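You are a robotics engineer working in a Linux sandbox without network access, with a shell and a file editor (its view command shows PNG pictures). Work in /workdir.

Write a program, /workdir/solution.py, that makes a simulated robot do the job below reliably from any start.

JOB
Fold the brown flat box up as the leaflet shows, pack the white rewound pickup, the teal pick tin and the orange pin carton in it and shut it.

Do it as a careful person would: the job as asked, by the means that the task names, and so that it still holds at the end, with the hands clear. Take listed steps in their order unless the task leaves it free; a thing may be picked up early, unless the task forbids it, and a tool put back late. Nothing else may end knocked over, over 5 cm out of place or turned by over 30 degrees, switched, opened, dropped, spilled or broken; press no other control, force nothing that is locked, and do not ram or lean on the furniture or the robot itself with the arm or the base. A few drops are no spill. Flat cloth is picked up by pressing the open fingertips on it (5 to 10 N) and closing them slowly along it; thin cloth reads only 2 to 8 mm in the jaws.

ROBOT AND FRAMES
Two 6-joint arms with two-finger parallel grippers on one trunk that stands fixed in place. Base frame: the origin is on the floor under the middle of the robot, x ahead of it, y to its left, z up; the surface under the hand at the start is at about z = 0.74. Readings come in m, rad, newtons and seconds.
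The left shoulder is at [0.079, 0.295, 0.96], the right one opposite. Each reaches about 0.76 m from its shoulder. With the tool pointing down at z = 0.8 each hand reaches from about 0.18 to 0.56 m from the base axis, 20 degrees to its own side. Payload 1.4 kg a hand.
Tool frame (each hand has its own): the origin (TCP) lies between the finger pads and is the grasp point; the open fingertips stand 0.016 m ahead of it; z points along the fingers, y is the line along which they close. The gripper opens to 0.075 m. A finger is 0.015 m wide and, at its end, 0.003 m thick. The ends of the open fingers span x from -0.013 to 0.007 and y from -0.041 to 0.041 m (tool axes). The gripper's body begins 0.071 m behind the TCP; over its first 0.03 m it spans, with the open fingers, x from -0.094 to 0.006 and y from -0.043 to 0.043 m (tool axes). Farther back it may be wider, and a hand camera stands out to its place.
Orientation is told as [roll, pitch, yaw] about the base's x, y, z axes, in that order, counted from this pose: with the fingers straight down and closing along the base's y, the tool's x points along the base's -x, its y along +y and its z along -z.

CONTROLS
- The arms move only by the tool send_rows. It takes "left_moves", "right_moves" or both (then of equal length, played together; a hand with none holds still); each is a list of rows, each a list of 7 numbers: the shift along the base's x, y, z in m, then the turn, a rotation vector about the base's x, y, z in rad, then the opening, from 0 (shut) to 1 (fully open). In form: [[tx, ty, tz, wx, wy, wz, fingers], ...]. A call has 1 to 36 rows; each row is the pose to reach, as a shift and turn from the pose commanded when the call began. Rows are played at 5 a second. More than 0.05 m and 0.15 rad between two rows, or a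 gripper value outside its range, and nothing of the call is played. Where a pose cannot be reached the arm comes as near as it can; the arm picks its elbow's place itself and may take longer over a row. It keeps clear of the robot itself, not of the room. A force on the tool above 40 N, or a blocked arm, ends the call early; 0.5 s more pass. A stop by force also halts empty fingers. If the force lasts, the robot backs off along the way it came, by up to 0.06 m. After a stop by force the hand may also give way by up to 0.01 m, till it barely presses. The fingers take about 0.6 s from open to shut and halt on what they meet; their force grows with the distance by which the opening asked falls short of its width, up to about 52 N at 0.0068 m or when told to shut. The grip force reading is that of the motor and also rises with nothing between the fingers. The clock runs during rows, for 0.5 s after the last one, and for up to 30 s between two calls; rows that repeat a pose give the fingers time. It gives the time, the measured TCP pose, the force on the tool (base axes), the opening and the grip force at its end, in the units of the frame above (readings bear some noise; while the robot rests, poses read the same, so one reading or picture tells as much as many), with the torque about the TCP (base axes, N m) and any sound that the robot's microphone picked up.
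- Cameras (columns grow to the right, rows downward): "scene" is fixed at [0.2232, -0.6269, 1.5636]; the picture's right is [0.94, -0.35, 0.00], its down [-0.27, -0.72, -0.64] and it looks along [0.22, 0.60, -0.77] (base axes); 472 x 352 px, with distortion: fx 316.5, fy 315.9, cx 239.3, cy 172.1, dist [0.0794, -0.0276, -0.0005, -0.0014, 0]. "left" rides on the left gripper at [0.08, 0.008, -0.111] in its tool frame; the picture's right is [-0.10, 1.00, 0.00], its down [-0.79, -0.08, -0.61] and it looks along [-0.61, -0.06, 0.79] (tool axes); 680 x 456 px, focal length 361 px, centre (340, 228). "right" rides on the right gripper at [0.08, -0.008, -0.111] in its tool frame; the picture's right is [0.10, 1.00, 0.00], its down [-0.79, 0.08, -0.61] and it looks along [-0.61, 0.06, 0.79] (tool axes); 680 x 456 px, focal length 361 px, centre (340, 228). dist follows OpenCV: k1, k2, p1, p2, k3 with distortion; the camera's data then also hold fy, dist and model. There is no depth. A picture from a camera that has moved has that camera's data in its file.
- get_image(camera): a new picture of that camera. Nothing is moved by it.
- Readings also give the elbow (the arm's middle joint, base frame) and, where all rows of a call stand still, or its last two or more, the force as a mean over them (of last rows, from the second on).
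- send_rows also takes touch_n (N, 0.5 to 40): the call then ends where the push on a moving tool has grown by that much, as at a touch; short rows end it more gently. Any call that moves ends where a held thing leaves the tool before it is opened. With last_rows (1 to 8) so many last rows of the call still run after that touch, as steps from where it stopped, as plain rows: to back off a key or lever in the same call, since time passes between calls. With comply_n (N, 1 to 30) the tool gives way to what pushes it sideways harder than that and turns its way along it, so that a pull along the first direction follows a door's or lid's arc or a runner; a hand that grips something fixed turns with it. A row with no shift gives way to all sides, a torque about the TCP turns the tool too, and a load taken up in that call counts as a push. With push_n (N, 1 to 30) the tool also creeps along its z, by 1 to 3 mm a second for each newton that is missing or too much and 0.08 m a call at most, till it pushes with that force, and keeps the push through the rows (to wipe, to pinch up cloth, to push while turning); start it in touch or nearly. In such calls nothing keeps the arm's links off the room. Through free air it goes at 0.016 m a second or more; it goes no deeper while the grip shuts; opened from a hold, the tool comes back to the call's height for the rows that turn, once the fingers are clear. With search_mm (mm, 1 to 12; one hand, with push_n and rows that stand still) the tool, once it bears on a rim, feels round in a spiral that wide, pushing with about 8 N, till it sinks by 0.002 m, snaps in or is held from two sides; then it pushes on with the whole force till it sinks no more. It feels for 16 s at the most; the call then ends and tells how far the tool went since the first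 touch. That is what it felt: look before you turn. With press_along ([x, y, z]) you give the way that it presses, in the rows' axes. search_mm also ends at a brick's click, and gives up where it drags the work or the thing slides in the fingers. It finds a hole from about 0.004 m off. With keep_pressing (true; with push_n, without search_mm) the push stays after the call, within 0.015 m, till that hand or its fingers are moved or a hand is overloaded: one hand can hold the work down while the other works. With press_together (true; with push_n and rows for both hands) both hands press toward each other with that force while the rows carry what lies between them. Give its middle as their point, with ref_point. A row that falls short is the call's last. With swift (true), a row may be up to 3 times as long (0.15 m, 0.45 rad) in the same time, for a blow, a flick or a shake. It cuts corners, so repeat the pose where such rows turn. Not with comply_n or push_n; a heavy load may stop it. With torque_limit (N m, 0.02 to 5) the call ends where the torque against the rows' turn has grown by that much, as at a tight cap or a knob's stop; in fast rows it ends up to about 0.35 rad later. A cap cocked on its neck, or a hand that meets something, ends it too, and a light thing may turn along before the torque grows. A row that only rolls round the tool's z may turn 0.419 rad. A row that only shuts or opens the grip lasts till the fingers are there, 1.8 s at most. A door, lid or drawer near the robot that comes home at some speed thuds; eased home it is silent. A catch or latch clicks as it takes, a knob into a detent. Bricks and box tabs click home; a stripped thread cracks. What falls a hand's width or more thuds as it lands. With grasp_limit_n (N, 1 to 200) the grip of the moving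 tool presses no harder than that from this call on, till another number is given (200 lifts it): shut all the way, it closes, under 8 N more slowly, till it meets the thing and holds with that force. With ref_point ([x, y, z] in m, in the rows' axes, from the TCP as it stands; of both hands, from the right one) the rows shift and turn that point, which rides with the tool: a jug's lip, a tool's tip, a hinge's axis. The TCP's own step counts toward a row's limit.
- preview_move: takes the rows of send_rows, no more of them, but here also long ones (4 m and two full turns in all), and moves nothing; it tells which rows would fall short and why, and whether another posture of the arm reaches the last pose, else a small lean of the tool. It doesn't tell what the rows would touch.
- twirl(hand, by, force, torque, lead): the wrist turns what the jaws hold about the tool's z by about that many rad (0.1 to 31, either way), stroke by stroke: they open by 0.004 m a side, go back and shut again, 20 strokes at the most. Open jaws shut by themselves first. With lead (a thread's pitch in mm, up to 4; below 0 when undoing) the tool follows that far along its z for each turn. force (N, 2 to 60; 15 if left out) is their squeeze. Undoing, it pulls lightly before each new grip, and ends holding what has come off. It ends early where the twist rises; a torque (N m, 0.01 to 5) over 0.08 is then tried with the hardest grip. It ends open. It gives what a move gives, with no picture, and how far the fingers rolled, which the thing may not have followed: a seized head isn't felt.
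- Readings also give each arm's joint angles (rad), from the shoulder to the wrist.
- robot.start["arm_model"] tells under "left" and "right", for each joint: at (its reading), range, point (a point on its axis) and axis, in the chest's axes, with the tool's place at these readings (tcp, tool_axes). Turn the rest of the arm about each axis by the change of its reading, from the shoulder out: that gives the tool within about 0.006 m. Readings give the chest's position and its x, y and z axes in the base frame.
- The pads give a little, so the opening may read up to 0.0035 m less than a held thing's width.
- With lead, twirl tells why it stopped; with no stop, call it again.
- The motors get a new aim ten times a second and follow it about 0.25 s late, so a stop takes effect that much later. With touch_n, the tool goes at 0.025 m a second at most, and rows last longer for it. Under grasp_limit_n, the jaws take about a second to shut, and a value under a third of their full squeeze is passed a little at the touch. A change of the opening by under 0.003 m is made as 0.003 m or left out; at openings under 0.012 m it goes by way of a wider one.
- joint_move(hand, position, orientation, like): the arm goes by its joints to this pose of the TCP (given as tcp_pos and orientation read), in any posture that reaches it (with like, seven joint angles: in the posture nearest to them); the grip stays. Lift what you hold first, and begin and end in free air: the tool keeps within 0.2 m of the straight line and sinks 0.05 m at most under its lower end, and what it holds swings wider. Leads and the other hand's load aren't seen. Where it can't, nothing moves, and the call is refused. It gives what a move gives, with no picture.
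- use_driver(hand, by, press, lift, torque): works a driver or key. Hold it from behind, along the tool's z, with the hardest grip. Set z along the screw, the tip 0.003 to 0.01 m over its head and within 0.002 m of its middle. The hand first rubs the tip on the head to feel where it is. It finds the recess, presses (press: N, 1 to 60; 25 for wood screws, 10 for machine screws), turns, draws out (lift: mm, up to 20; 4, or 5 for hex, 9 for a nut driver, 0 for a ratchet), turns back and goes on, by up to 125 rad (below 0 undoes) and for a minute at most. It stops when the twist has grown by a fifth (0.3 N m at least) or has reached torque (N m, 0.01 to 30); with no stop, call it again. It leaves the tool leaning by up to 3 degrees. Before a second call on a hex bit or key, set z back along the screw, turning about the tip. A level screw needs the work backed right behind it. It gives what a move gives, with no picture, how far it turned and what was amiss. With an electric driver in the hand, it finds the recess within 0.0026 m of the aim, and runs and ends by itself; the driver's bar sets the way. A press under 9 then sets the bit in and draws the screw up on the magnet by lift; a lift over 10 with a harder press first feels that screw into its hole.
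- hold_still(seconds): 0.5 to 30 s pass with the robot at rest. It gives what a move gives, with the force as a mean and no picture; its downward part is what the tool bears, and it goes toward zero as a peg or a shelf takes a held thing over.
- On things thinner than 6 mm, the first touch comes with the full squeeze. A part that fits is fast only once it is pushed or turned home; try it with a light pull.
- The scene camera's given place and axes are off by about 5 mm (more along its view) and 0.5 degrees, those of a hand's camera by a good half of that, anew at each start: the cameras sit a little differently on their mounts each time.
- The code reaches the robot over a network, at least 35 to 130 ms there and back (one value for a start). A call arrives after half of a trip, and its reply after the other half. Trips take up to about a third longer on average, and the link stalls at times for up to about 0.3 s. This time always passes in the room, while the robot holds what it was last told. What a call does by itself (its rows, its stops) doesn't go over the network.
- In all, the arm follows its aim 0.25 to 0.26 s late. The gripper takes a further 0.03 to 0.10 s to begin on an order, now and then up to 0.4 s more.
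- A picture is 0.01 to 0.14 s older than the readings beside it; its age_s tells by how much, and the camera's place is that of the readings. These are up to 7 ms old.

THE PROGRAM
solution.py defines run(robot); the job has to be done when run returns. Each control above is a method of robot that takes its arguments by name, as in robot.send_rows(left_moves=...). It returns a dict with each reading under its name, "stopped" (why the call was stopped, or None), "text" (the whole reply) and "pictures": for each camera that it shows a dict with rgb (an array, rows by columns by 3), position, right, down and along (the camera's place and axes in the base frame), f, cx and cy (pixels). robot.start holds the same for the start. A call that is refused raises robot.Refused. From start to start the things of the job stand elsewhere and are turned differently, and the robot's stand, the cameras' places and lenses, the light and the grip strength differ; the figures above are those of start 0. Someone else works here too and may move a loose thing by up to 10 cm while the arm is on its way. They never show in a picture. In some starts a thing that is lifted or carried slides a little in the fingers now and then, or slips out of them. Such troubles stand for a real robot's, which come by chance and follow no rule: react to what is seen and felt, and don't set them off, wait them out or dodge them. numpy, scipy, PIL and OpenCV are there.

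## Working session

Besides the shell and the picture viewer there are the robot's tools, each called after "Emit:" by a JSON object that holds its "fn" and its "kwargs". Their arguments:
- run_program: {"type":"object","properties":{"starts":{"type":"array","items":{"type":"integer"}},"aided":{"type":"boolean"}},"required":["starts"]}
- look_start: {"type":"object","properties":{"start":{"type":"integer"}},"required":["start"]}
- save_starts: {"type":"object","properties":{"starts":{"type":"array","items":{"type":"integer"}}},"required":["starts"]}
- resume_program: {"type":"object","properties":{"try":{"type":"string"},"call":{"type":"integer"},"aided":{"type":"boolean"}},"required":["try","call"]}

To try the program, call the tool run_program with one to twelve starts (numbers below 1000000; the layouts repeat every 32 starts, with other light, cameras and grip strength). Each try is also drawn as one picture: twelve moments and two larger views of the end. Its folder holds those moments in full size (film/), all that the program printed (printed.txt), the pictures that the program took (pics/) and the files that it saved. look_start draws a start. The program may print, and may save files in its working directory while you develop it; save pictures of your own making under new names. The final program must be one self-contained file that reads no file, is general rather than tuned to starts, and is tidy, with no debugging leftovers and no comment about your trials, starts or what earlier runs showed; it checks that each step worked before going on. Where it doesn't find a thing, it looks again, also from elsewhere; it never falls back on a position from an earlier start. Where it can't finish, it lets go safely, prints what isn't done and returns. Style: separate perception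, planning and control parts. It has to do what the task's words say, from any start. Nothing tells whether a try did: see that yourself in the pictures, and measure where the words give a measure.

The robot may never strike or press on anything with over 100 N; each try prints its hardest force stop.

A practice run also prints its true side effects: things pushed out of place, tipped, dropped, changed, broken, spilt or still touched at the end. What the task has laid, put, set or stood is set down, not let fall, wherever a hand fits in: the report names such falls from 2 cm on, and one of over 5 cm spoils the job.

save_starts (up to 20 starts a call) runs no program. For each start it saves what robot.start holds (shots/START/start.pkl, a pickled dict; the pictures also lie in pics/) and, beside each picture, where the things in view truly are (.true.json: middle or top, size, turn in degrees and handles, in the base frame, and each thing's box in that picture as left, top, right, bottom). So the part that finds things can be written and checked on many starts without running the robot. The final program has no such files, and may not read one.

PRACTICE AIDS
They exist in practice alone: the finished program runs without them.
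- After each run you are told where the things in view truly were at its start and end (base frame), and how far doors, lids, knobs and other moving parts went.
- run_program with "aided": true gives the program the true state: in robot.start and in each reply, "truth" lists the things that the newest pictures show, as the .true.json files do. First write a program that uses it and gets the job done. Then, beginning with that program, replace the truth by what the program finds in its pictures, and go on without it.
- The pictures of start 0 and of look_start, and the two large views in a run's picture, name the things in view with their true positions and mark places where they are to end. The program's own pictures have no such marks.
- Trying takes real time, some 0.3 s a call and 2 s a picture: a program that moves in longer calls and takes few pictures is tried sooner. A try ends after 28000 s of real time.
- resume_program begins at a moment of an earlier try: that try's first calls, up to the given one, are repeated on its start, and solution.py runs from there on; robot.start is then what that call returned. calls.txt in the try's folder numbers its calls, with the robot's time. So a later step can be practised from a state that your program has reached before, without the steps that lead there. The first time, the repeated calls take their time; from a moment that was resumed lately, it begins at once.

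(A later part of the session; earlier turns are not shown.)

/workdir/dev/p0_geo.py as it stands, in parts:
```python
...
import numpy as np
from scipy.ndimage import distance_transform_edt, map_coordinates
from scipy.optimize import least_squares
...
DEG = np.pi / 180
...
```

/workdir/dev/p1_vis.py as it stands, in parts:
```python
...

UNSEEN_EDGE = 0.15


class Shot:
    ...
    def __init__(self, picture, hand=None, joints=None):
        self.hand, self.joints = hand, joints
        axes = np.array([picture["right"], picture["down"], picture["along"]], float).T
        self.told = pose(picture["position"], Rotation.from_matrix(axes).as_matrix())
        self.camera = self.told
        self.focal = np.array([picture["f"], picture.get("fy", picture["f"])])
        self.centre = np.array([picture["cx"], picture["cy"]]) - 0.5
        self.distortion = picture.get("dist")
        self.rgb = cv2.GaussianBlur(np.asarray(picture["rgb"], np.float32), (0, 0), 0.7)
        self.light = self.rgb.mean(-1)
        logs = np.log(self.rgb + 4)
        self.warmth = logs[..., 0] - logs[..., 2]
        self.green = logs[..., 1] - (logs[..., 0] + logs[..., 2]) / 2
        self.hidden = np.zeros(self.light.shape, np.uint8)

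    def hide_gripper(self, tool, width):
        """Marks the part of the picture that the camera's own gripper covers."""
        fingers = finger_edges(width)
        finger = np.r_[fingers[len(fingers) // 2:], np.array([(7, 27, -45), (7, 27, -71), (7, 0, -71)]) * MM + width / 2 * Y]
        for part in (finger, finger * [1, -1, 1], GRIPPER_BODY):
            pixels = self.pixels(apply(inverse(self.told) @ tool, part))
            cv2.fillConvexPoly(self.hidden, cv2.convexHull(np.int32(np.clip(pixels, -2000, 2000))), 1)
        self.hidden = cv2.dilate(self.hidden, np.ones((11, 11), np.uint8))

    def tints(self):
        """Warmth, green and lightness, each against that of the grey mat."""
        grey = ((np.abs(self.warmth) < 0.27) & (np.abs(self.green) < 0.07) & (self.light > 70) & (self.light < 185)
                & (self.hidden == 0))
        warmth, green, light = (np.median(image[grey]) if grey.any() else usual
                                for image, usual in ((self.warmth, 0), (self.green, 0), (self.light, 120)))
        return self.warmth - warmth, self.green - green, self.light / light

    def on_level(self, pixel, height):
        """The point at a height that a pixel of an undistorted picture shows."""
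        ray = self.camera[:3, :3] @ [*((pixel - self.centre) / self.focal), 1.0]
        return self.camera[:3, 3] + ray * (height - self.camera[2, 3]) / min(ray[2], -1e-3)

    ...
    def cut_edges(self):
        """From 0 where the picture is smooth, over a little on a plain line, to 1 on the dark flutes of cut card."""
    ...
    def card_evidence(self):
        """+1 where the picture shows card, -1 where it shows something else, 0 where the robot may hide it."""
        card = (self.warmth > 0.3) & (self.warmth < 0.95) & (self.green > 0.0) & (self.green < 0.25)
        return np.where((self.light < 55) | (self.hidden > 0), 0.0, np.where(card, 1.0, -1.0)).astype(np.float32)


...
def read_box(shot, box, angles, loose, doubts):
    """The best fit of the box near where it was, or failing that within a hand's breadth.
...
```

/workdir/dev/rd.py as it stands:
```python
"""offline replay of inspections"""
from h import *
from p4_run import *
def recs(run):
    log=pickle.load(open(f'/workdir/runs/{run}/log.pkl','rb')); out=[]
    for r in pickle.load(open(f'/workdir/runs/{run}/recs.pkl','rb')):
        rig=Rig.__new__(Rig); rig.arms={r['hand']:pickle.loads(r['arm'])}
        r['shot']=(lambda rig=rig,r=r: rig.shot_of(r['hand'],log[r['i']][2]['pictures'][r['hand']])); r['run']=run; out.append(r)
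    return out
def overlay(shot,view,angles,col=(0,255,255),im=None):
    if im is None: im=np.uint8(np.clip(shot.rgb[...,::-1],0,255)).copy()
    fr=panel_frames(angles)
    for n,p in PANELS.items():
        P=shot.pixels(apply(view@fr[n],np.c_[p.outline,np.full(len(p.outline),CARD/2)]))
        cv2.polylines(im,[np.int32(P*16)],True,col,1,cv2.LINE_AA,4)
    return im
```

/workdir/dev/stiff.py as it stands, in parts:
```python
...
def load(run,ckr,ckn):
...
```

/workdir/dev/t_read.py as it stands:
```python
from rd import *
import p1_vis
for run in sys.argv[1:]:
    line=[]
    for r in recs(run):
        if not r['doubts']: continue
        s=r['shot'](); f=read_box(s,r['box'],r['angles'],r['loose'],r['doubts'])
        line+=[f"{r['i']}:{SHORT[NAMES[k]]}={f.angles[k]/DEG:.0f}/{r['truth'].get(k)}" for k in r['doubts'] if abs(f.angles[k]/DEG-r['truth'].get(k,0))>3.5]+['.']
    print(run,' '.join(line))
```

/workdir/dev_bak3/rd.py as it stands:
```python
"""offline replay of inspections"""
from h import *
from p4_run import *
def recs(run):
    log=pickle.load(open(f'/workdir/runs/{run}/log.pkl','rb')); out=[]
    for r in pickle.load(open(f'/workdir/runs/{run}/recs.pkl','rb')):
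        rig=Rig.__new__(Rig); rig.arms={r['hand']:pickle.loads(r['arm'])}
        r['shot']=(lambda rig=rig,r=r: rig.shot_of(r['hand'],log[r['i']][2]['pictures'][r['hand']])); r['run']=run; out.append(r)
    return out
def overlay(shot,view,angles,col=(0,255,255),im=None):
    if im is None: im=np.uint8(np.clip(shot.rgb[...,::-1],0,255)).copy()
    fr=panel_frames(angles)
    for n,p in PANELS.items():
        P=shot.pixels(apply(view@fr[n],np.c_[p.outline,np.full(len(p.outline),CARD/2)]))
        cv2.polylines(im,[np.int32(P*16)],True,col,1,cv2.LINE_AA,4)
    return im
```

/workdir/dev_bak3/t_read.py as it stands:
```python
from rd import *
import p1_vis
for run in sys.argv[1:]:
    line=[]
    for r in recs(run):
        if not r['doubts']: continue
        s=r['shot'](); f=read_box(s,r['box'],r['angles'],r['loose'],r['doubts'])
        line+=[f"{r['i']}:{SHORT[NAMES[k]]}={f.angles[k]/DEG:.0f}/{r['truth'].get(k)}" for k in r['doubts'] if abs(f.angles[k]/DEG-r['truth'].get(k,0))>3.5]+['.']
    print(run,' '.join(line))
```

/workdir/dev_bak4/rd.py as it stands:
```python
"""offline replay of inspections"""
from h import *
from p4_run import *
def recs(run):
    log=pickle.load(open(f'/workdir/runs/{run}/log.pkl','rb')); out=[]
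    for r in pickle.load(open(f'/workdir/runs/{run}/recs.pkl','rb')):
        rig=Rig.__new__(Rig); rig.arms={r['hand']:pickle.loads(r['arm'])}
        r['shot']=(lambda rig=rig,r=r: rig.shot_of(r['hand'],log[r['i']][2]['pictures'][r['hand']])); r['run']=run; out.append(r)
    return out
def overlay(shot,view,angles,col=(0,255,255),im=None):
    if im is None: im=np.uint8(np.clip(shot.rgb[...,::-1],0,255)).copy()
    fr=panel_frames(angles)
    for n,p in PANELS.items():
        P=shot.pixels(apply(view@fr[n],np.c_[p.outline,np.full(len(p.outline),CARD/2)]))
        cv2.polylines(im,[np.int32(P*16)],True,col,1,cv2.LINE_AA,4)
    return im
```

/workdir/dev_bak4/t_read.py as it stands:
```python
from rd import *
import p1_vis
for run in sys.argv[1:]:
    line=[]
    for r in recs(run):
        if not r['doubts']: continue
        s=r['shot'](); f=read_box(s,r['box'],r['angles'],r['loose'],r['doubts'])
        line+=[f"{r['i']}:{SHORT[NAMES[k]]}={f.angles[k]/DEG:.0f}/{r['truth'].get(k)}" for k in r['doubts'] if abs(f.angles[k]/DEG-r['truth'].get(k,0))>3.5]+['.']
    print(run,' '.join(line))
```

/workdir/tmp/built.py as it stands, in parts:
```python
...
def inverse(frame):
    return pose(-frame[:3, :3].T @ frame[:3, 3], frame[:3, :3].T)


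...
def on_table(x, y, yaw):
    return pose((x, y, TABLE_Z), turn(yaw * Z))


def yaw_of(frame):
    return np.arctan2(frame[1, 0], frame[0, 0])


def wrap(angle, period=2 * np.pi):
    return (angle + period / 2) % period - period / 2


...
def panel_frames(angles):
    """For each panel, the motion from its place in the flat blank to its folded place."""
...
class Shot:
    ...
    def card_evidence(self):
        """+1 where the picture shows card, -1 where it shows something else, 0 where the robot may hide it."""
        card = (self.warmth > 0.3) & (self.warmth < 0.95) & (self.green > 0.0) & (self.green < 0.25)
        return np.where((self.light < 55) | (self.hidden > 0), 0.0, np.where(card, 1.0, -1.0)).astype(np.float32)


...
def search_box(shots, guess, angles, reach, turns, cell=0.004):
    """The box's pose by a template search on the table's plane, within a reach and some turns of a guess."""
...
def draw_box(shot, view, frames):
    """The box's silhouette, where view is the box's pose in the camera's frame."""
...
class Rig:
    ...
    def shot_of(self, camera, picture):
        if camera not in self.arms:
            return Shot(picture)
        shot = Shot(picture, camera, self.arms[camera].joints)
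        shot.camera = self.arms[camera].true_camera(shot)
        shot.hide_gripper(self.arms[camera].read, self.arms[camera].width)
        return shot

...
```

View /workdir/tmp/m.png

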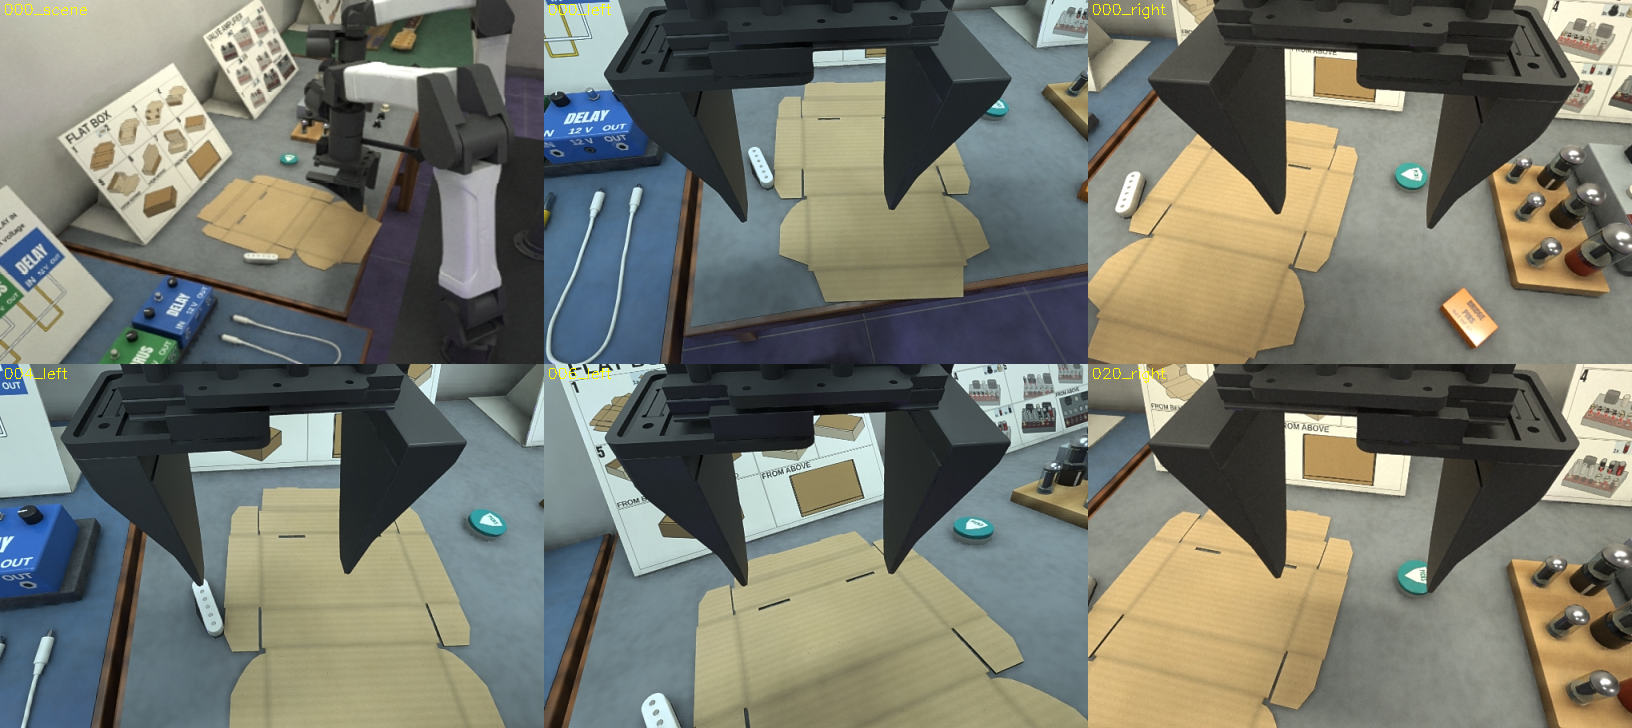

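```bash
cd /workdir; cat > tmp/c46.py <<'EOF'
import sys; sys.path.insert(0,'/workdir/dev')
from rd import *
import json,glob
np.set_printoptions(precision=2)
class R: pass
def stats(d,B):
    r=R(); r.start=d; rig=Rig(r); out=''
    sh={c:rig.shot_of(c,d['pictures'][c]) for c in ('scene','left','right')}
    for c,s in sh.items():
        m=draw_box(s,inverse(s.camera)@B,panel_frames({}))
        core=(cv2.erode(m,np.ones((21,21),np.uint8))>0)&(s.hidden==0)&(s.light>55)
        ring=(cv2.dilate(m,np.ones((61,61),np.uint8))>0)&~(cv2.dilate(m,np.ones((31,31),np.uint8))>0)&(s.hidden==0)&(s.light>55)
        if core.sum()<300: out+=f' | {c[0]} -'+' '*36; continue
        out+=f" | {c[0]} card {np.median(s.warmth[core]):.2f} {np.median(s.green[core]):.2f} mat {np.median(s.warmth[ring]):5.2f} {np.median(s.green[ring]):5.2f} ev {s.card_evidence()[core].mean():.2f}"
    g=search_box(list(sh.values()), on_table(0.4, 0.03, 0.0), {}, 0.26, np.arange(0,360,5), 0.006)
    return out+f' err {np.linalg.norm((g-B)[:2,3])*1000:.0f} {wrap(yaw_of(g)-yaw_of(B))/DEG:.0f}'
for i in range(32):
    d=pickle.load(open(f'/workdir/shots/{i}/start.pkl','rb')); th={t['name']:t for c in ('scene','left','right') for t in json.load(open(f'/workdir/shots/{i}/pics/000_{c}.true.json'))['things']}
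    b=th['brown flat box']; B=on_table(*b['centre'][:2],b['yaw']*DEG); print(i,stats(d,B))
for run in sorted(glob.glob('runs/080_*')):
    d=pickle.load(open(run+'/log.pkl','rb'))[0][2]; b=[t for t in d['truth'] if t['name']=='brown flat box'][0]; B=on_table(*b['centre'][:2],b['yaw']*DEG); print(run[-2:],stats(d,B))
EOF
OMP_NUM_THREADS=1 python3 tmp/c46.py
```

```text
0  | s card 0.62 0.08 mat  0.14  0.01 ev 1.00 | l card 0.59 0.08 mat  0.11  0.01 ev 0.91 | r -                                     err 13 -4
1  | s card 0.38 0.08 mat -0.11  0.01 ev 1.00 | l card 0.38 0.07 mat -0.10  0.01 ev 1.00 | r card 0.39 0.06 mat -0.05  0.00 ev 0.42 err 15 1
2  | s card 0.54 0.08 mat  0.04  0.02 ev 1.00 | l card 0.46 0.09 mat -0.03  0.02 ev 0.96 | r card 0.50 0.08 mat  0.01  0.02 ev 0.99 err 9 -2
3  | s card 0.51 0.09 mat  0.02  0.01 ev 1.00 | l card 0.51 0.08 mat  0.02  0.01 ev 0.93 | r card 0.54 0.08 mat  0.04  0.02 ev 1.00 err 17 1
4  | s card 0.67 0.05 mat  0.17 -0.02 ev 0.98 | l card 0.54 0.07 mat  0.04 -0.00 ev 0.98 | r card 0.57 0.07 mat  0.11  0.01 ev 0.72 err 1 -2
5  | s card 0.50 0.08 mat  0.02  0.01 ev 0.87 | l card 0.47 0.08 mat -0.01  0.02 ev 0.85 | r card 0.40 0.09 mat -0.08  0.03 ev 0.94 err 6 1
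6  | s card 0.58 0.08 mat  0.08  0.01 ev 1.00 | l card 0.58 0.09 mat  0.08  0.03 ev 0.96 | r card 0.59 0.08 mat  0.08  0.01 ev 1.00 err 16 -2
7  | s card 0.41 0.06 mat -0.05 -0.00 ev 1.00 | l card 0.40 0.05 mat -0.05 -0.01 ev 0.97 | r card 0.44 0.06 mat -0.01 -0.01 ev 0.90 err 5 0
8  | s card 0.48 0.11 mat -0.02  0.03 ev 0.90 | l card 0.52 0.09 mat  0.02  0.02 ev 0.97 | r card 0.50 0.09 mat -0.01  0.02 ev 0.93 err 16 3
9  | s card 0.50 0.07 mat  0.04  0.01 ev 0.90 | l card 0.60 0.07 mat  0.13  0.01 ev 0.96 | r card 0.41 0.07 mat  0.02  0.00 ev 1.00 err 19 -4
10  | s card 0.51 0.07 mat  0.03  0.01 ev 1.00 | l card 0.43 0.08 mat -0.01  0.02 ev 0.92 | r -                                     err 19 -2
11  | s card 0.33 0.04 mat -0.13 -0.01 ev 0.93 | l card 0.33 0.04 mat -0.15 -0.02 ev 0.86 | r card 0.28 0.03 mat -0.18 -0.02 ev -0.39 err 2 3
12  | s card 0.50 0.08 mat  0.01  0.01 ev 1.00 | l card 0.44 0.10 mat -0.07  0.04 ev 0.96 | r card 0.56 0.09 mat  0.06  0.02 ev 0.74 err 2 0
13  | s card 0.53 0.07 mat  0.04 -0.00 ev 1.00 | l card 0.52 0.08 mat  0.04  0.01 ev 0.97 | r card 0.51 0.07 mat  0.06  0.01 ev 1.00 err 5 -1
14  | s card 0.40 0.10 mat -0.02  0.05 ev 0.68 | l card 0.41 0.05 mat  0.02  0.01 ev 0.94 | r card 0.38 0.07 mat -0.08  0.01 ev 1.00 err 14 2
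15  | s card 0.55 0.09 mat  0.06  0.02 ev 1.00 | l card 0.54 0.07 mat  0.05  0.01 ev 0.90 | r card 0.48 0.09 mat  0.01  0.03 ev 0.32 err 11 1
16  | s card 0.48 0.08 mat -0.00  0.02 ev 1.00 | l card 0.38 0.07 mat -0.05  0.02 ev 0.85 | r card 0.48 0.08 mat  0.02  0.02 ev 1.00 err 11 2
17  | s card 0.58 0.09 mat  0.13  0.03 ev 1.00 | l card 0.50 0.10 mat  0.11  0.04 ev 0.62 | r card 0.58 0.10 mat  0.08  0.03 ev 1.00 err 5 0
18  | s card 0.58 0.06 mat  0.11 -0.00 ev 1.00 | l card 0.43 0.04 mat -0.04 -0.02 ev 0.99 | r card 0.48 0.05 mat  0.01 -0.01 ev 0.96 err 1 -0
19  | s card 0.51 0.07 mat  0.08  0.00 ev 1.00 | l card 0.46 0.08 mat -0.02  0.01 ev 0.98 | r card 0.49 0.08 mat  0.02  0.01 ev 0.92 err 15 1
20  | s card 0.63 0.07 mat  0.13  0.00 ev 0.90 | l card 0.59 0.09 mat  0.09  0.02 ev 1.00 | r -                                     err 13 -2
21  | s card 0.51 0.07 mat  0.08  0.01 ev 0.91 | l card 0.55 0.06 mat  0.10  0.00 ev 0.99 | r card 0.42 0.07 mat  0.06 -0.00 ev 1.00 err 11 -1
22  | s card 0.45 0.07 mat -0.05 -0.00 ev 1.00 | l card 0.49 0.06 mat  0.03 -0.00 ev 1.00 | r card 0.42 0.08 mat -0.05  0.02 ev 0.92 err 6 -2
23  | s card 0.45 0.07 mat  0.01  0.01 ev 0.87 | l card 0.51 0.07 mat  0.03  0.01 ev 1.00 | r card 0.47 0.07 mat  0.01  0.02 ev 0.94 err 4 2
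24  | s card 0.49 0.05 mat  0.05 -0.01 ev 0.79 | l card 0.43 0.06 mat -0.03  0.01 ev 0.97 | r card 0.40 0.06 mat -0.07  0.00 ev 0.90 err 11 0
25  | s card 0.53 0.04 mat  0.06 -0.02 ev 1.00 | l card 0.50 0.06 mat  0.04 -0.00 ev 0.95 | r card 0.47 0.06 mat  0.00 -0.00 ev 0.96 err 14 -4
26  | s card 0.46 0.08 mat -0.02  0.01 ev 1.00 | l card 0.48 0.08 mat -0.01  0.02 ev 0.94 | r card 0.38 0.08 mat -0.10  0.02 ev 0.83 err 12 0
27  | s card 0.46 0.06 mat -0.01  0.00 ev 1.00 | l card 0.43 0.05 mat -0.03 -0.01 ev 0.93 | r card 0.38 0.07 mat -0.06  0.01 ev 1.00 err 11 -1
28  | s card 0.45 0.06 mat -0.01  0.00 ev 0.24 | l card 0.50 0.08 mat  0.01  0.01 ev 0.94 | r card 0.46 0.07 mat -0.03  0.00 ev 0.88 err 6 4
29  | s card 0.53 0.08 mat  0.05  0.01 ev 1.00 | l card 0.46 0.07 mat -0.01  0.01 ev 1.00 | r card 0.46 0.09 mat -0.02  0.03 ev 0.91 err 7 0
30  | s card 0.45 0.06 mat -0.03 -0.01 ev 1.00 | l card 0.54 0.05 mat  0.05 -0.02 ev 0.99 | r card 0.35 0.08 mat -0.14  0.02 ev 0.99 err 1 1
31  | s -                                     | l card 0.37 0.08 mat -0.09  0.03 ev 0.77 | r card -0.01 0.01 mat -0.01  0.01 ev -0.95 err 26 0
32  | s card 0.54 0.07 mat  0.06  0.01 ev 1.00 | l card 0.55 0.07 mat  0.08  0.00 ev 0.90 | r card 0.53 0.06 mat  0.05 -0.00 ev 0.97 err 9 1
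33  | s card 0.47 0.07 mat -0.04  0.00 ev 0.98 | l card 0.52 0.07 mat  0.01  0.00 ev 1.00 | r card 0.53 0.06 mat  0.06  0.00 ev 0.37 err 4 1
35  | s card 0.48 0.07 mat -0.03  0.00 ev 1.00 | l card 0.49 0.08 mat -0.01  0.01 ev 0.95 | r card 0.44 0.08 mat -0.06  0.02 ev 0.97 err 10 1
36  | s card 0.50 0.08 mat  0.03  0.01 ev 0.75 | l card 0.49 0.07 mat -0.00  0.00 ev 0.96 | r -                                     err 7 -2
41  | s card 0.41 0.06 mat -0.09 -0.01 ev 0.93 | l card 0.43 0.07 mat -0.05  0.01 ev 0.91 | r card 0.46 0.07 mat -0.01  0.01 ev 1.00 err 2 1
42  | s card 0.49 0.07 mat  0.02  0.00 ev 1.00 | l card 0.52 0.08 mat  0.04  0.01 ev 0.98 | r -                                     err 13 -2
46  | s card 0.51 0.11 mat  0.02  0.04 ev 1.00 | l card 0.29 0.12 mat -0.21  0.05 ev -0.20 | r card 0.54 0.11 mat  0.05  0.05 ev 1.00 err 6 2
52  | s card 0.50 0.08 mat  0.03  0.02 ev 0.94 | l card 0.55 0.06 mat  0.09  0.00 ev 1.00 | r -                                     err 11 -2
```

```bash
cd /workdir; grep -h "^fits" runs/07*/log.txt runs/080*/log.txt runs/06*/log.txt | sed -E 's/\([0-9]+, //g; s/\)//g' | cut -c1-130 | sort -u | head -30; OMP_NUM_THREADS=1 python3 dev/t_read.py 080_start32 080_start33 080_start35 080_start36 080_start41 080_start42 080_start52 > tmp/read_before.txt; cat tmp/read_before.txt
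```

```text
fits [0.09, 0.29, 0.05, 0.16, 0.04, 0.04, 0.15, 0.21, 0.04, 0.1, 0.09, 0.0] 53.24251766116151 [ 610.7 -174.3] -115.98028467451452
fits [0.84, 0.81, 0.9, 0.91, 0.88, 0.92, 0.79, 0.79, 0.62, 0.87, 0.97, 0.9] 2.3159249862186115 [385.5 110.5] 84.2220846758533
fits [0.92, 0.94, 0.92, 0.86, 0.83, 0.8, 0.99, 0.97, 0.96, 0.83, 0.95, 0.8] 1.9007901685353346 [262.4  94. ] -67.5089783685416
fits [0.98, 0.92, 1.0, 0.97, 0.95, 0.96, 1.0, 1.14, 0.99, 1.0, 0.99, 0.99] 3.3244347129166836 [483.3 103.8] -75.89614749383168
fits [0.98, 0.98, 0.97, 0.89, 0.99, 0.93, 0.95, 0.95, 0.91, 0.84, 0.84, 0.97] 2.7310597653678492 [238.5 138.7] -123.88264739314394
fits [0.98, 1.03, 0.94, 0.97, 0.9, 0.94, 0.98, 0.97, 0.94, 0.96, 0.81, 0.94] 2.363490128706203 [358.1 -37.1] -104.38961679631734
fits [0.99, 0.93, 0.99, 0.97, 0.96, 0.97, 1.0, 1.14, 0.99, 1.0, 0.98, 0.98] 3.623600292687884 [483.7 103. ] -76.00019875669561
fits [0.99, 0.99, 0.93, 0.31, 0.92, 0.93, 1.0, 0.99, 0.93, 0.98, 0.99, 0.96] 20.486088216318585 [459.5  67.5] -107.07160226732596
fits [0.99, 0.99, 0.98, 0.98, 0.92, 0.97, 0.97, 1.02, 0.94, 0.98, 0.93, 0.92] 2.1143498114076786 [452.   85.6] -67.72146168650613
fits [0.99, 1.0, 0.98, 0.98, 0.91, 0.96, 0.98, 1.03, 0.92, 0.96, 0.93, 0.93] 1.9109967695630332 [451.6  85.1] -67.80350270179702
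fits [0.99, 1.06, 0.95, 0.99, 0.92, 0.99, 0.97, 0.99, 0.92, 0.96, 0.88, 0.88] 1.9885134511775882 [383.1 -11.7] -127.21034826173675
fits [0.99, 1.06, 0.96, 0.95, 0.82, 0.96, 0.97, 0.99, 0.9, 0.96, 0.95, 0.97] 2.7545226849504885 [336.8 140.4] -118.95250906927953
fits [0.99, 1.07, 0.95, 0.95, 0.81, 0.96, 0.99, 0.97, 0.91, 0.97, 0.94, 0.95] 2.5913907609973785 [336.8 140.5] -118.9460873209124
fits [1.0, 0.99, 0.91, 0.29, 0.93, 0.95, 0.99, 0.99, 0.99, 0.98, 0.98, 0.96] 21.01367025776332 [459.5  67.5] -107.13686847436048
fits [1.0, 1.04, 0.88, 0.94, 0.9, 0.98, 0.98, 0.98, 0.99, 0.99, 0.89, 0.97] 1.8549744939274073 [322.5 -32.5] -92.64455622448425
fits [1.0, 1.06, 0.95, 0.99, 0.93, 0.98, 0.97, 0.36, 0.93, 0.96, 0.85, 0.87] 39.58647031625476 [381.5 -13.1] -127.55836910484443
080_start32 . . 85:lfe=91/85 . . . . . 167:rw=66/102 . . 184:BW=42/46 . 193:BW=19/39 193:lid=15/1 193:flap=59/67 . 196:BW=5/39 196:lid=30/1 196:flap=53/67 . 204:BW=5/39 204:lid=28/0 204:flap=48/67 . 207:BW=35/39 207:lid=5/0 . 273:lid=91/96 .
080_start33 . . . 100:LS=81/92 . . . . . . . 208:BW=35/39 . 271:lid=90/95 .
080_start35 . . . 106:rfe=89/85 . . . . . . . . 278:lid=90/96 .
080_start36 . . 86:LS=96/92 86:lfe=89/85 . 106:rfe=90/85 . . . . . 188:BW=36/40 188:lid=5/1 . 254:lid=90/96 .
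080_start41 . . 85:lfe=90/86 . 88:lfe=90/86 . 108:rfe=90/85 . . 152:lw=75/102 . 155:lw=76/102 . 163:lw=78/103 . 166:lw=95/103 . . 195:BW=42/46 . 202:BW=41/46 202:lid=5/0 . 214:BW=37/41 214:lid=6/1 . 280:lid=91/96 .
080_start42 . . 85:lfe=90/84 . 105:rfe=90/85 . . . . 177:rw=68/102 . 180:rw=67/102 . 188:rw=67/103 . 191:rw=67/103 . 199:rw=66/104 .
080_start52 . 66:LS=6/2 . .
```

```bash
cd /workdir; python3 - <<'EOF'
import re
p='dev/p1_vis.py'; s=open(p).read()
s=s.replace('''        self.hidden = np.zeros(self.light.shape, np.uint8)

''','''        self.hidden = np.zeros(self.light.shape, np.uint8)
        self.balance()

    def balance(self):
        """Takes the camera's colour cast out. The mat is grey, and card is warmer than it by a fixed amount."""
        plain = (self.light > 70) & (np.abs(self.green) < 0.18)
        counts = gaussian_filter1d(np.histogram(self.warmth[plain], 140, (-0.4, 1.0))[0].astype(float), 3)
        cast = 0.01 * np.argmax(counts[:75] + counts[CARD_WARMTH:CARD_WARMTH + 75]) - 0.395
        self.warmth -= cast
        mat = plain & (np.abs(self.warmth) < 0.1) & (self.light < 185)
        self.green -= np.median(self.green[mat]) if mat.any() else 0.0
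        self.mat_light = np.median(self.light[mat]) if mat.any() else 120.0

''',1)
s=s.replace('UNSEEN_EDGE = 0.15\n','UNSEEN_EDGE = 0.15\nCARD_WARMTH = 48\n')
old=s[s.index('    def tints(self):'):s.index('    def on_level(')]
s=s.replace(old,'''    def tints(self):
        """Warmth, green and lightness, each against that of the grey mat."""
        return self.warmth, self.green, self.light / self.mat_light

''')
s=s.replace("card = (self.warmth > 0.3) & (self.warmth < 0.95) & (self.green > 0.0) & (self.green < 0.25)","card = (self.warmth > 0.28) & (self.warmth < 0.95) & (self.green > 0.0) & (self.green < 0.25)")
open(p,'w').write(s)
p='dev/p0_geo.py'; s=open(p).read()
s=s.replace("import distance_transform_edt, map_coordinates","import distance_transform_edt, gaussian_filter1d, map_coordinates")
open(p,'w').write(s)
EOF
OMP_NUM_THREADS=1 python3 tmp/c46.py | cut -c1-150 | sed -E 's/card //g; s/mat//g' &
cat > tmp/w42.py <<'EOF'
import sys; sys.path.insert(0,'/workdir/dev')
from rd import *
ims=[]
for run,i,name in (('080_start42',177,'right wing'),('080_start41',152,'left wing'),('080_start32',167,'right wing')):
    r=[r for r in recs(run) if r['i']==i][0]; s=r['shot']()
    f=read_box(s,r['box'],r['angles'],r['loose'],r['doubts'])
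    print(run,f.angles[name]/DEG,np.round(np.array(s.scores)[::3]*100))
    raw=np.uint8(np.clip(s.rgb[...,::-1],0,255))
    im=overlay(s,f.view,f.angles); im=overlay(s,f.view,{**f.angles,name:r['truth'][name]*DEG},(0,0,255),im)
    ims.append(np.vstack([raw[::-1,::-1],im[::-1,::-1]]))
cv2.imwrite('/workdir/tmp/m.png',np.hstack(ims))
EOF
OMP_NUM_THREADS=1 python3 tmp/w42.py; wait
```

```text
080_start42 103.81911286447992 [524. 526. 529. 533. 537. 543. 549. 556. 565. 575. 589. 618. 604. 599. 595. 595. 610. 616. 599. 594. 593.]
080_start41 74.72643772973508 [ 888.  888.  890.  894.  898.  904.  912.  920.  930.  941.  953.  968.  991. 1010.  993.  992. 1003. 1004.  995.  989.  987.]
080_start32 102.74655044976829 [483. 485. 488. 492. 498. 503. 511. 519. 528. 539. 556. 587. 566. 558. 555. 556. 571. 584. 562. 557. 555.]
0  | s 0.40 0.07  -0.08 -0.00 ev 1.00 | l 0.48 0.07   0.00  0.00 ev 0.89 | r -                                     err 5 -4
1  | s 0.39 0.06  -0.09 -0.00 ev 1.00 | l 0.48 0.06  -0.00 -0.00 ev 1.00 | r 0.45 0.05   0.01 -0.00 ev 0.44 err 9 1
2  | s 0.88 0.07   0.38  0.01 ev 1.00 | l 0.49 0.07  -0.00  0.00 ev 0.97 | r 0.48 0.07  -0.00  0.00 ev 0.99 err 15 -2
3  | s 0.87 0.08   0.38  0.00 ev 1.00 | l 0.48 0.07  -0.01 -0.00 ev 0.93 | r 0.49 0.07  -0.00  0.00 ev 1.00 err 21 1
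4  | s 0.49 0.07  -0.00 -0.00 ev 0.98 | l 0.49 0.07  -0.01 -0.00 ev 0.98 | r 0.46 0.06   0.00  0.00 ev 0.69 err 1 -2
5  | s 0.47 0.07  -0.01 -0.00 ev 0.87 | l 0.48 0.06  -0.00  0.00 ev 0.86 | r 0.48 0.06  -0.00 -0.00 ev 0.95 err 6 1
6  | s 0.43 0.07  -0.08 -0.00 ev 1.00 | l 0.50 0.07  -0.01 -0.00 ev 0.95 | r 0.50 0.07  -0.01 -0.00 ev 1.00 err 20 -2
7  | s 0.45 0.06  -0.01 -0.00 ev 1.00 | l 0.47 0.06   0.01 -0.00 ev 0.98 | r 0.45 0.06  -0.00 -0.00 ev 0.90 err 5 0
8  | s 0.43 0.07  -0.07 -0.00 ev 0.90 | l 0.49 0.07  -0.02 -0.00 ev 0.97 | r 0.49 0.07  -0.02 -0.00 ev 0.93 err 16 3
9  | s 0.38 0.06  -0.08 -0.00 ev 0.86 | l 0.47 0.06   0.01  0.00 ev 0.94 | r 0.40 0.07   0.00 -0.00 ev 1.00 err 19 -4
10  | s 0.47 0.06  -0.00  0.00 ev 1.00 | l 0.45 0.06   0.02 -0.00 ev 0.94 | r -                                     err 19 -2
11  | s 0.37 0.05  -0.08  0.00 ev 0.99 | l 0.48 0.06   0.01  0.00 ev 0.95 | r 0.48 0.06   0.01  0.00 ev 0.92 err 10 3
12  | s 0.49 0.07  -0.01 -0.00 ev 1.00 | l 0.50 0.06  -0.01 -0.00 ev 0.97 | r 0.49 0.06  -0.00  0.00 ev 0.74 err 2 0
13  | s 0.48 0.08  -0.01  0.00 ev 1.00 | l 0.48 0.07  -0.00  0.00 ev 0.97 | r 0.45 0.06  -0.00  0.00 ev 1.00 err 5 -1
14  | s 0.35 0.06  -0.07 -0.00 ev 0.67 | l 0.81 0.05   0.41  0.01 ev 1.00 | r 0.46 0.05   0.01  0.00 ev 1.00 err 8 2
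15  | s 0.49 0.08   0.01  0.01 ev 1.00 | l 0.48 0.07  -0.00  0.00 ev 0.89 | r 0.46 0.05  -0.01 -0.00 ev 0.32 err 16 1
16  | s 0.49 0.07   0.00 -0.00 ev 1.00 | l 0.77 0.06   0.34  0.01 ev 0.99 | r 0.45 0.06  -0.00  0.00 ev 1.00 err 11 2
17  | s 0.42 0.07  -0.03  0.00 ev 1.00 | l 0.48 0.06   0.08  0.00 ev 0.62 | r 0.49 0.07  -0.00  0.00 ev 1.00 err 5 0
18  | s 0.47 0.07  -0.00 -0.00 ev 1.00 | l 0.48 0.06   0.01 -0.00 ev 1.00 | r 0.47 0.06  -0.00 -0.00 ev 0.96 err 1 -0
19  | s 0.40 0.07  -0.03  0.00 ev 1.00 | l 0.49 0.07   0.00 -0.00 ev 0.99 | r 0.48 0.06   0.00  0.00 ev 0.92 err 15 1
20  | s 0.48 0.07  -0.03 -0.00 ev 0.88 | l 0.49 0.07  -0.01 -0.00 ev 1.00 | r -                                     err 5 -2
21  | s 0.40 0.06  -0.02 -0.00 ev 0.89 | l 0.46 0.06   0.01  0.00 ev 0.99 | r 0.36 0.07   0.00 -0.00 ev 1.00 err 14 -1
22  | s 0.48 0.07  -0.01 -0.00 ev 1.00 | l 0.47 0.06   0.00 -0.00 ev 1.00 | r 0.47 0.06   0.00 -0.00 ev 0.92 err 6 -2
23  | s 0.43 0.06  -0.01  0.00 ev 0.88 | l 0.48 0.06   0.01  0.00 ev 1.00 | r 0.47 0.06   0.01  0.00 ev 0.94 err 4 2
24  | s 0.43 0.06  -0.01 -0.00 ev 0.79 | l 0.47 0.06   0.00  0.00 ev 0.97 | r 0.48 0.06   0.00  0.00 ev 0.91 err 11 0
25  | s 0.47 0.07   0.00  0.00 ev 1.00 | l 0.47 0.06   0.01  0.00 ev 0.95 | r 0.47 0.06   0.01 -0.00 ev 0.96 err 10 1
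26  | s 0.48 0.07   0.00 -0.00 ev 1.00 | l 0.49 0.07   0.00  0.00 ev 0.95 | r 0.48 0.06  -0.00  0.00 ev 0.86 err 12 0
27  | s 0.46 0.06  -0.00  0.00 ev 1.00 | l 0.47 0.06   0.01 -0.00 ev 0.94 | r 0.45 0.06   0.01  0.00 ev 1.00 err 5 -1
28  | s 0.39 0.05  -0.07 -0.00 ev 0.22 | l 0.48 0.07  -0.01  0.00 ev 0.94 | r 0.49 0.07  -0.01 -0.00 ev 0.88 err 6 4
29  | s 0.47 0.07  -0.01  0.00 ev 1.00 | l 0.47 0.06  -0.00  0.00 ev 1.00 | r 0.48 0.06  -0.00  0.00 ev 0.91 err 7 0
30  | s 0.40 0.07  -0.09 -0.00 ev 1.00 | l 0.49 0.07  -0.00 -0.00 ev 0.99 | r 0.48 0.06  -0.00 -0.00 ev 1.00 err 1 1
31  | s -                                     | l 0.46 0.06   0.01  0.00 ev 0.80 | r -0.01 0.00  -0.00  0.00 ev -0.94 err 26 0
32  | s 0.48 0.07  -0.00  0.00 ev 1.00 | l 0.47 0.07   0.00  0.00 ev 0.89 | r 0.48 0.07   0.01  0.00 ev 0.97 err 9 1
33  | s 0.41 0.06  -0.09 -0.01 ev 0.97 | l 0.49 0.07  -0.01 -0.00 ev 1.00 | r 0.47 0.06  -0.01 -0.00 ev 0.36 err 4 1
35  | s 0.49 0.07  -0.01 -0.01 ev 1.00 | l 0.50 0.07  -0.01 -0.00 ev 0.95 | r 0.48 0.07  -0.01  0.00 ev 0.98 err 14 1
36  | s 0.40 0.07  -0.07 -0.00 ev 0.70 | l 0.48 0.07  -0.01 -0.00 ev 0.97 | r -                                     err 9 -2
41  | s 0.48 0.06  -0.01 -0.00 ev 0.94 | l 0.48 0.06  -0.00  0.00 ev 0.93 | r 0.47 0.06   0.00 -0.00 ev 1.00 err 2 1
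42  | s 0.40 0.06  -0.08 -0.00 ev 1.00 | l 0.47 0.06  -0.00 -0.00 ev 0.98 | r -                                     err 13 -2
46  | s 0.88 0.08   0.39  0.01 ev 1.00 | l 0.49 0.07  -0.02 -0.00 ev 0.97 | r 0.48 0.06  -0.01  0.00 ev 1.00 err 11 2
52  | s 0.46 0.06  -0.00  0.00 ev 0.93 | l 0.46 0.06   0.00 -0.00 ev 1.00 | r -                                     err 11 -2
```

View /workdir/tmp/m.png

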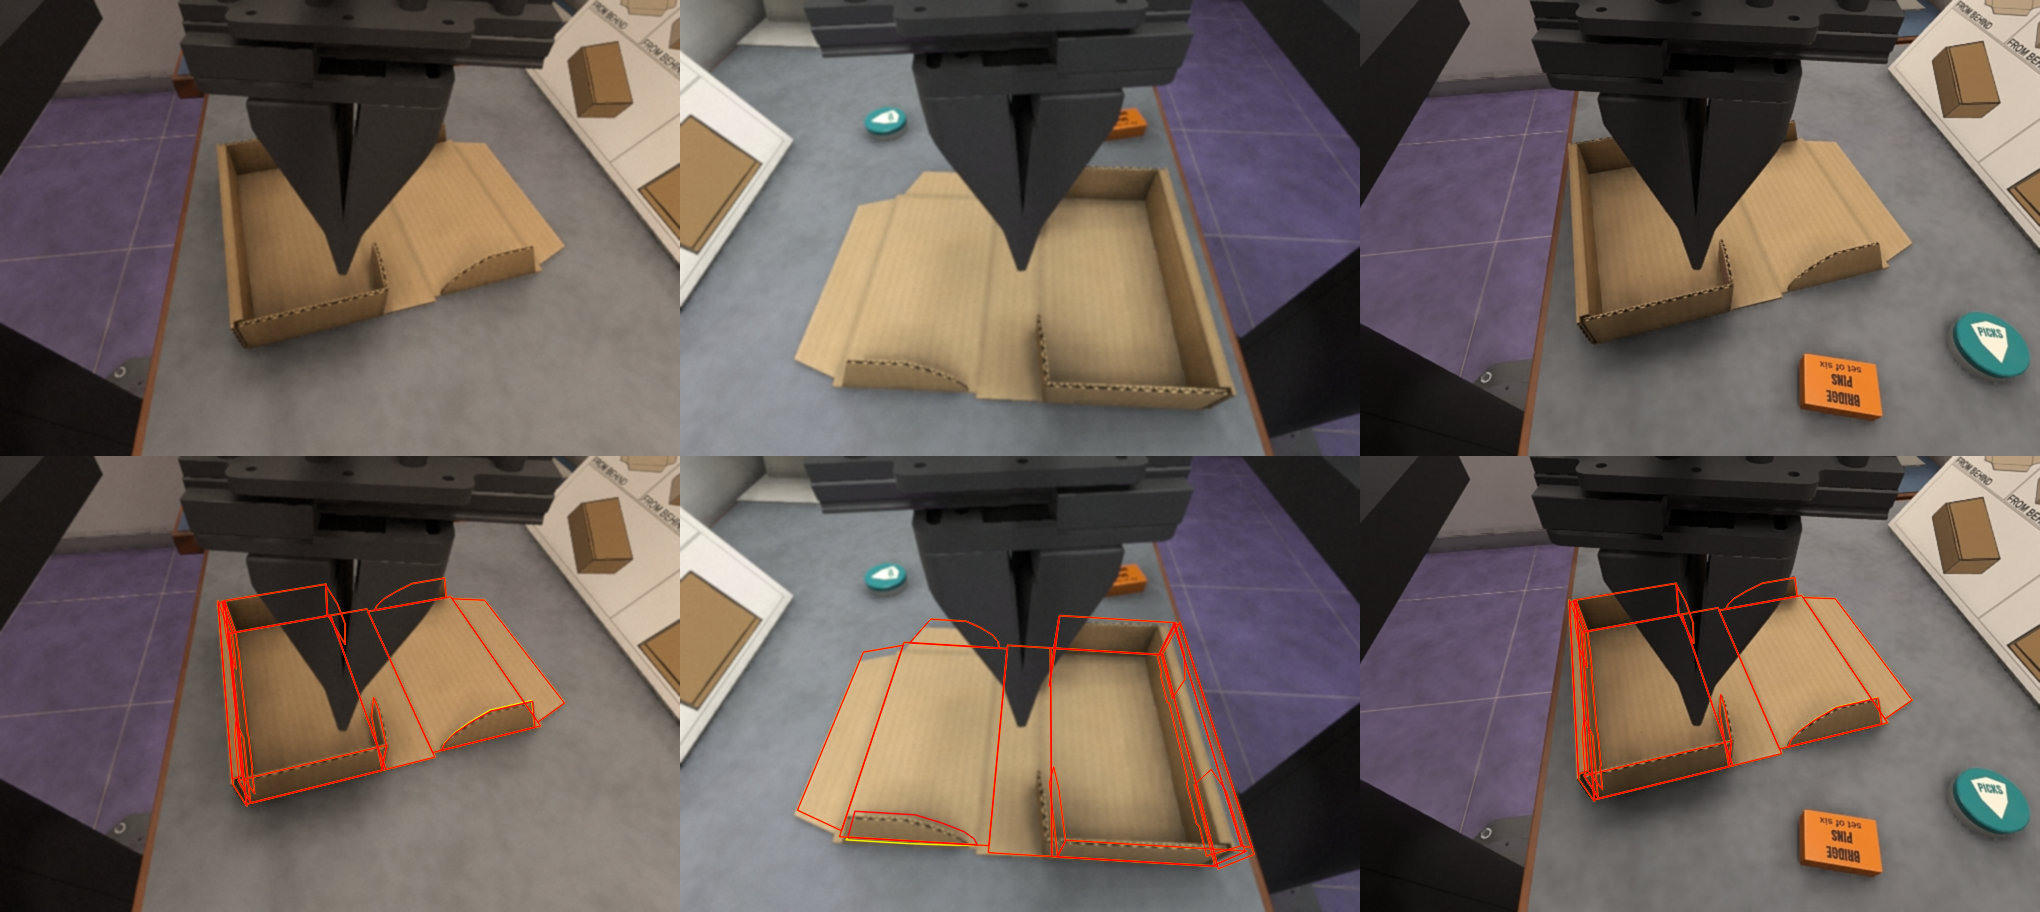

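```bash
cd /workdir; sed -i 's/cast = 0.01 \* np.argmax(counts\[:75\] + counts\[CARD_WARMTH:CARD_WARMTH + 75\]) - 0.395/cast = 0.01 * np.argmax(np.sqrt(counts[:75]) + 0.7 * np.sqrt(counts[CARD_WARMTH:CARD_WARMTH + 75])) - 0.395/' dev/p1_vis.py; (OMP_NUM_THREADS=1 python3 tmp/c46.py | awk '{b=0; for(i=1;i<=NF;i++) if($i=="mat" && ($(i+1)>0.1||$(i+1)<-0.1)) b=1; if(b) print}' ) & grep -E "fit" runs/080_start41/log.txt | cut -c1-150
cat > tmp/w42.py <<'EOF'
import sys; sys.path.insert(0,'/workdir/dev')
from rd import *
ims=[]
for run,i,name in (('080_start42',177,'right wing'),('080_start41',152,'left wing'),('080_start32',193,'back')):
    r=[r for r in recs(run) if r['i']==i][0]; s=r['shot']()
    f=read_box(s,r['box'],r['angles'],r['loose'],r['doubts'])
    print(run,f.share,f.count,{k:(round(f.angles[k]/DEG),r['truth'].get(k)) for k in f.angles}, r['tbox'][:2,3],f.box[:3,3]*1000)
    im=overlay(s,f.view,f.angles)
    e=cv2.cvtColor(np.uint8(s.cut_edges()*400).clip(0,255),cv2.COLOR_GRAY2BGR)
    ims.append(np.vstack([e[::-1,::-1],im[::-1,::-1]]))
cv2.imwrite('/workdir/tmp/m.png',np.hstack(ims))
EOF
OMP_NUM_THREADS=1 python3 tmp/w42.py; wait
```

```text
misfits [ 2.1  0.9  1.2 21.   1.4  1.2  0.6  0.9  1.2  0.6  2.   1. ]
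fits [(186, 1.0), (172, 0.99), (176, 0.91), (63, 0.29), (173, 0.93), (209, 0.95), (239, 0.99), (210, 0.99), (134, 0.99), (212, 0.98), (196, 0.98), (18
  [30] fit side r n228 s0.98 d[-0.0, -1.4, -0.3] 0.1 
  [42] fit side r n262 s0.98 d[-0.6, -1.1, -0.5] 0.1 RS?=92/92 rfe?=-41/-41 rbe?=-41/-41
  [45] fit side r n262 s0.98 d[-0.2, -0.2, -0.3] 0.0 
  [53] fit side l n177 s0.89 d[2.3, 6.9, 1.1] -0.7 
  [65] fit side l n203 s0.89 d[1.3, -1.1, 0.9] -0.1 LS?=92/92 lfe?=-42/-41 lbe?=-40/-41
  [68] fit ears l n201 s0.88 d[0.6, -0.4, 1.0] -0.0 
  [85] fit ears l n205 s0.88 d[-0.6, 0.2, 1.6] 0.0 LS?=81/92 lfe?=93/86 lbe?=86/84
  [88] fit ears l n196 s0.87 d[-0.2, 0.3, 1.6] 0.0 LS?=91/92 lfe?=90/86 lbe?=84/84
  [91] fit ears r n208 s0.92 d[-2.5, -3.1, 0.4] 0.3 
  [108] fit ears r n192 s0.93 d[1.0, 1.1, 0.9] -0.1 RS?=91/92 rfe?=90/85 rbe?=84/85 lfe=90/85
  [111] fit catch l n157 s0.90 d[2.2, 1.7, 0.8] -0.1 rfe=90/85
  [122] fit catch l n162 s0.94 d[1.4, 0.4, 0.0] 0.2 FW?=41/39 rfe=90/85 LS=83/89
  [125] fit roll l n156 s0.93 d[-0.5, -0.3, 0.0] -0.0 rfe=90/85
  [137] fit roll l n123 s0.89 d[-0.9, 1.1, -0.5] 0.5 
  [140] fit wing l n165 s0.74 d[-4.5, -5.1, 13.1] -0.5 
  [152] fit wing l n152 s0.69 d[0.8, -2.8, 7.5] 0.3 lw?=75/102
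  [155] fit wing l n155 s0.70 d[0.5, 0.7, 7.2] -0.1 lw?=76/102
  [163] fit wing l n176 s0.77 d[-1.0, 0.5, 11.0] 0.4 lw?=78/103
  [166] fit wing l n166 s0.75 d[-0.6, 0.6, 10.6] 0.2 lw?=95/103
  [169] fit wing r n242 s1.01 d[1.7, 3.9, -1.3] 0.2 lw=95/103
  [181] fit wing r n261 s1.01 d[0.5, 0.2, -1.0] -0.2 rw?=103/102 lw=95/103
  [184] fit back l n261 s0.98 d[0.5, 2.0, -0.7] -0.2 
  [195] fit back l n219 s0.94 d[-0.2, 3.5, -0.7] -1.1 BW?=42/46 lw=105/99 lid=5/0
  [202] fit back l n248 s0.97 d[-0.2, -0.8, -1.1] -0.1 BW?=41/46 lid?=5/0 flap?=2/0 lw=106/99
  [214] fit back l n229 s0.96 d[-0.5, 2.7, -1.3] -0.0 BW?=37/41 lid?=6/1 flap?=66/68 lw=109/99
  [227] fit side r n186 s0.95 d[-1.7, -0.9, 0.8] 0.1 rw=106/101
  [243] fit side r n181 s0.93 d[-1.1, -1.8, -0.1] 0.2 
  [259] fit side l n181 s0.93 d[3.6, 3.1, 0.1] -0.5 
  [262] fit shut l n247 s0.99 d[-1.4, 0.2, -1.1] 0.1 
  [280] fit shut l n302 s0.99 d[-0.4, -5.9, -2.1] -0.3 BW?=86/87 lid?=91/96 rbe=79/89 lbe=79/89 flap=66/83
080_start42 1.0039370078740157 255 {'left side': (90, 90), 'left front ear': (90, 90), 'left back ear': (82, 82), 'right side': (90, 90), 'right front ear': (90, 90), 'right back ear': (82, 82), 'front': (90, 89), 'top': (81, 80), 'inner': (98, 99), 'left wing': (101, 102), 'right wing': (104, 102)} [0.4 0.1] [408.6  60.2 739.8]
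080_start41 0.6784140969162996 154 {'right side': (90, 90), 'right front ear': (90, 90), 'right back ear': (84, 84), 'left side': (90, 90), 'left front ear': (90, 90), 'left back ear': (84, 84), 'front': (90, 89), 'top': (81, 82), 'inner': (98, 96), 'left wing': (75, 102)} [0.4 0.1] [391.1  55.4 746.2]
080_start32 0.6842105263157895 169 {'left side': (90, 90), 'left front ear': (90, 90), 'left back ear': (84, 86), 'right side': (90, 90), 'right front ear': (90, 90), 'right back ear': (82, 85), 'front': (90, 89), 'top': (81, 83), 'inner': (98, 96), 'left wing': (116, 99), 'right wing': (103, 102), 'back': (19, 39), 'lid': (15, 1), 'flap': (59, 67)} [0.4 0.1] [386.2  69.  741.2]
14  | s card 0.35 0.06 mat -0.07 -0.00 ev 0.67 | l card 0.81 0.05 mat  0.41  0.01 ev 1.00 | r card 0.46 0.05 mat  0.01  0.00 ev 1.00 err 8 2
16  | s card 0.49 0.07 mat  0.00 -0.00 ev 1.00 | l card 0.77 0.06 mat  0.34  0.01 ev 0.99 | r card 0.46 0.06 mat  0.01  0.00 ev 1.00 err 11 2
```

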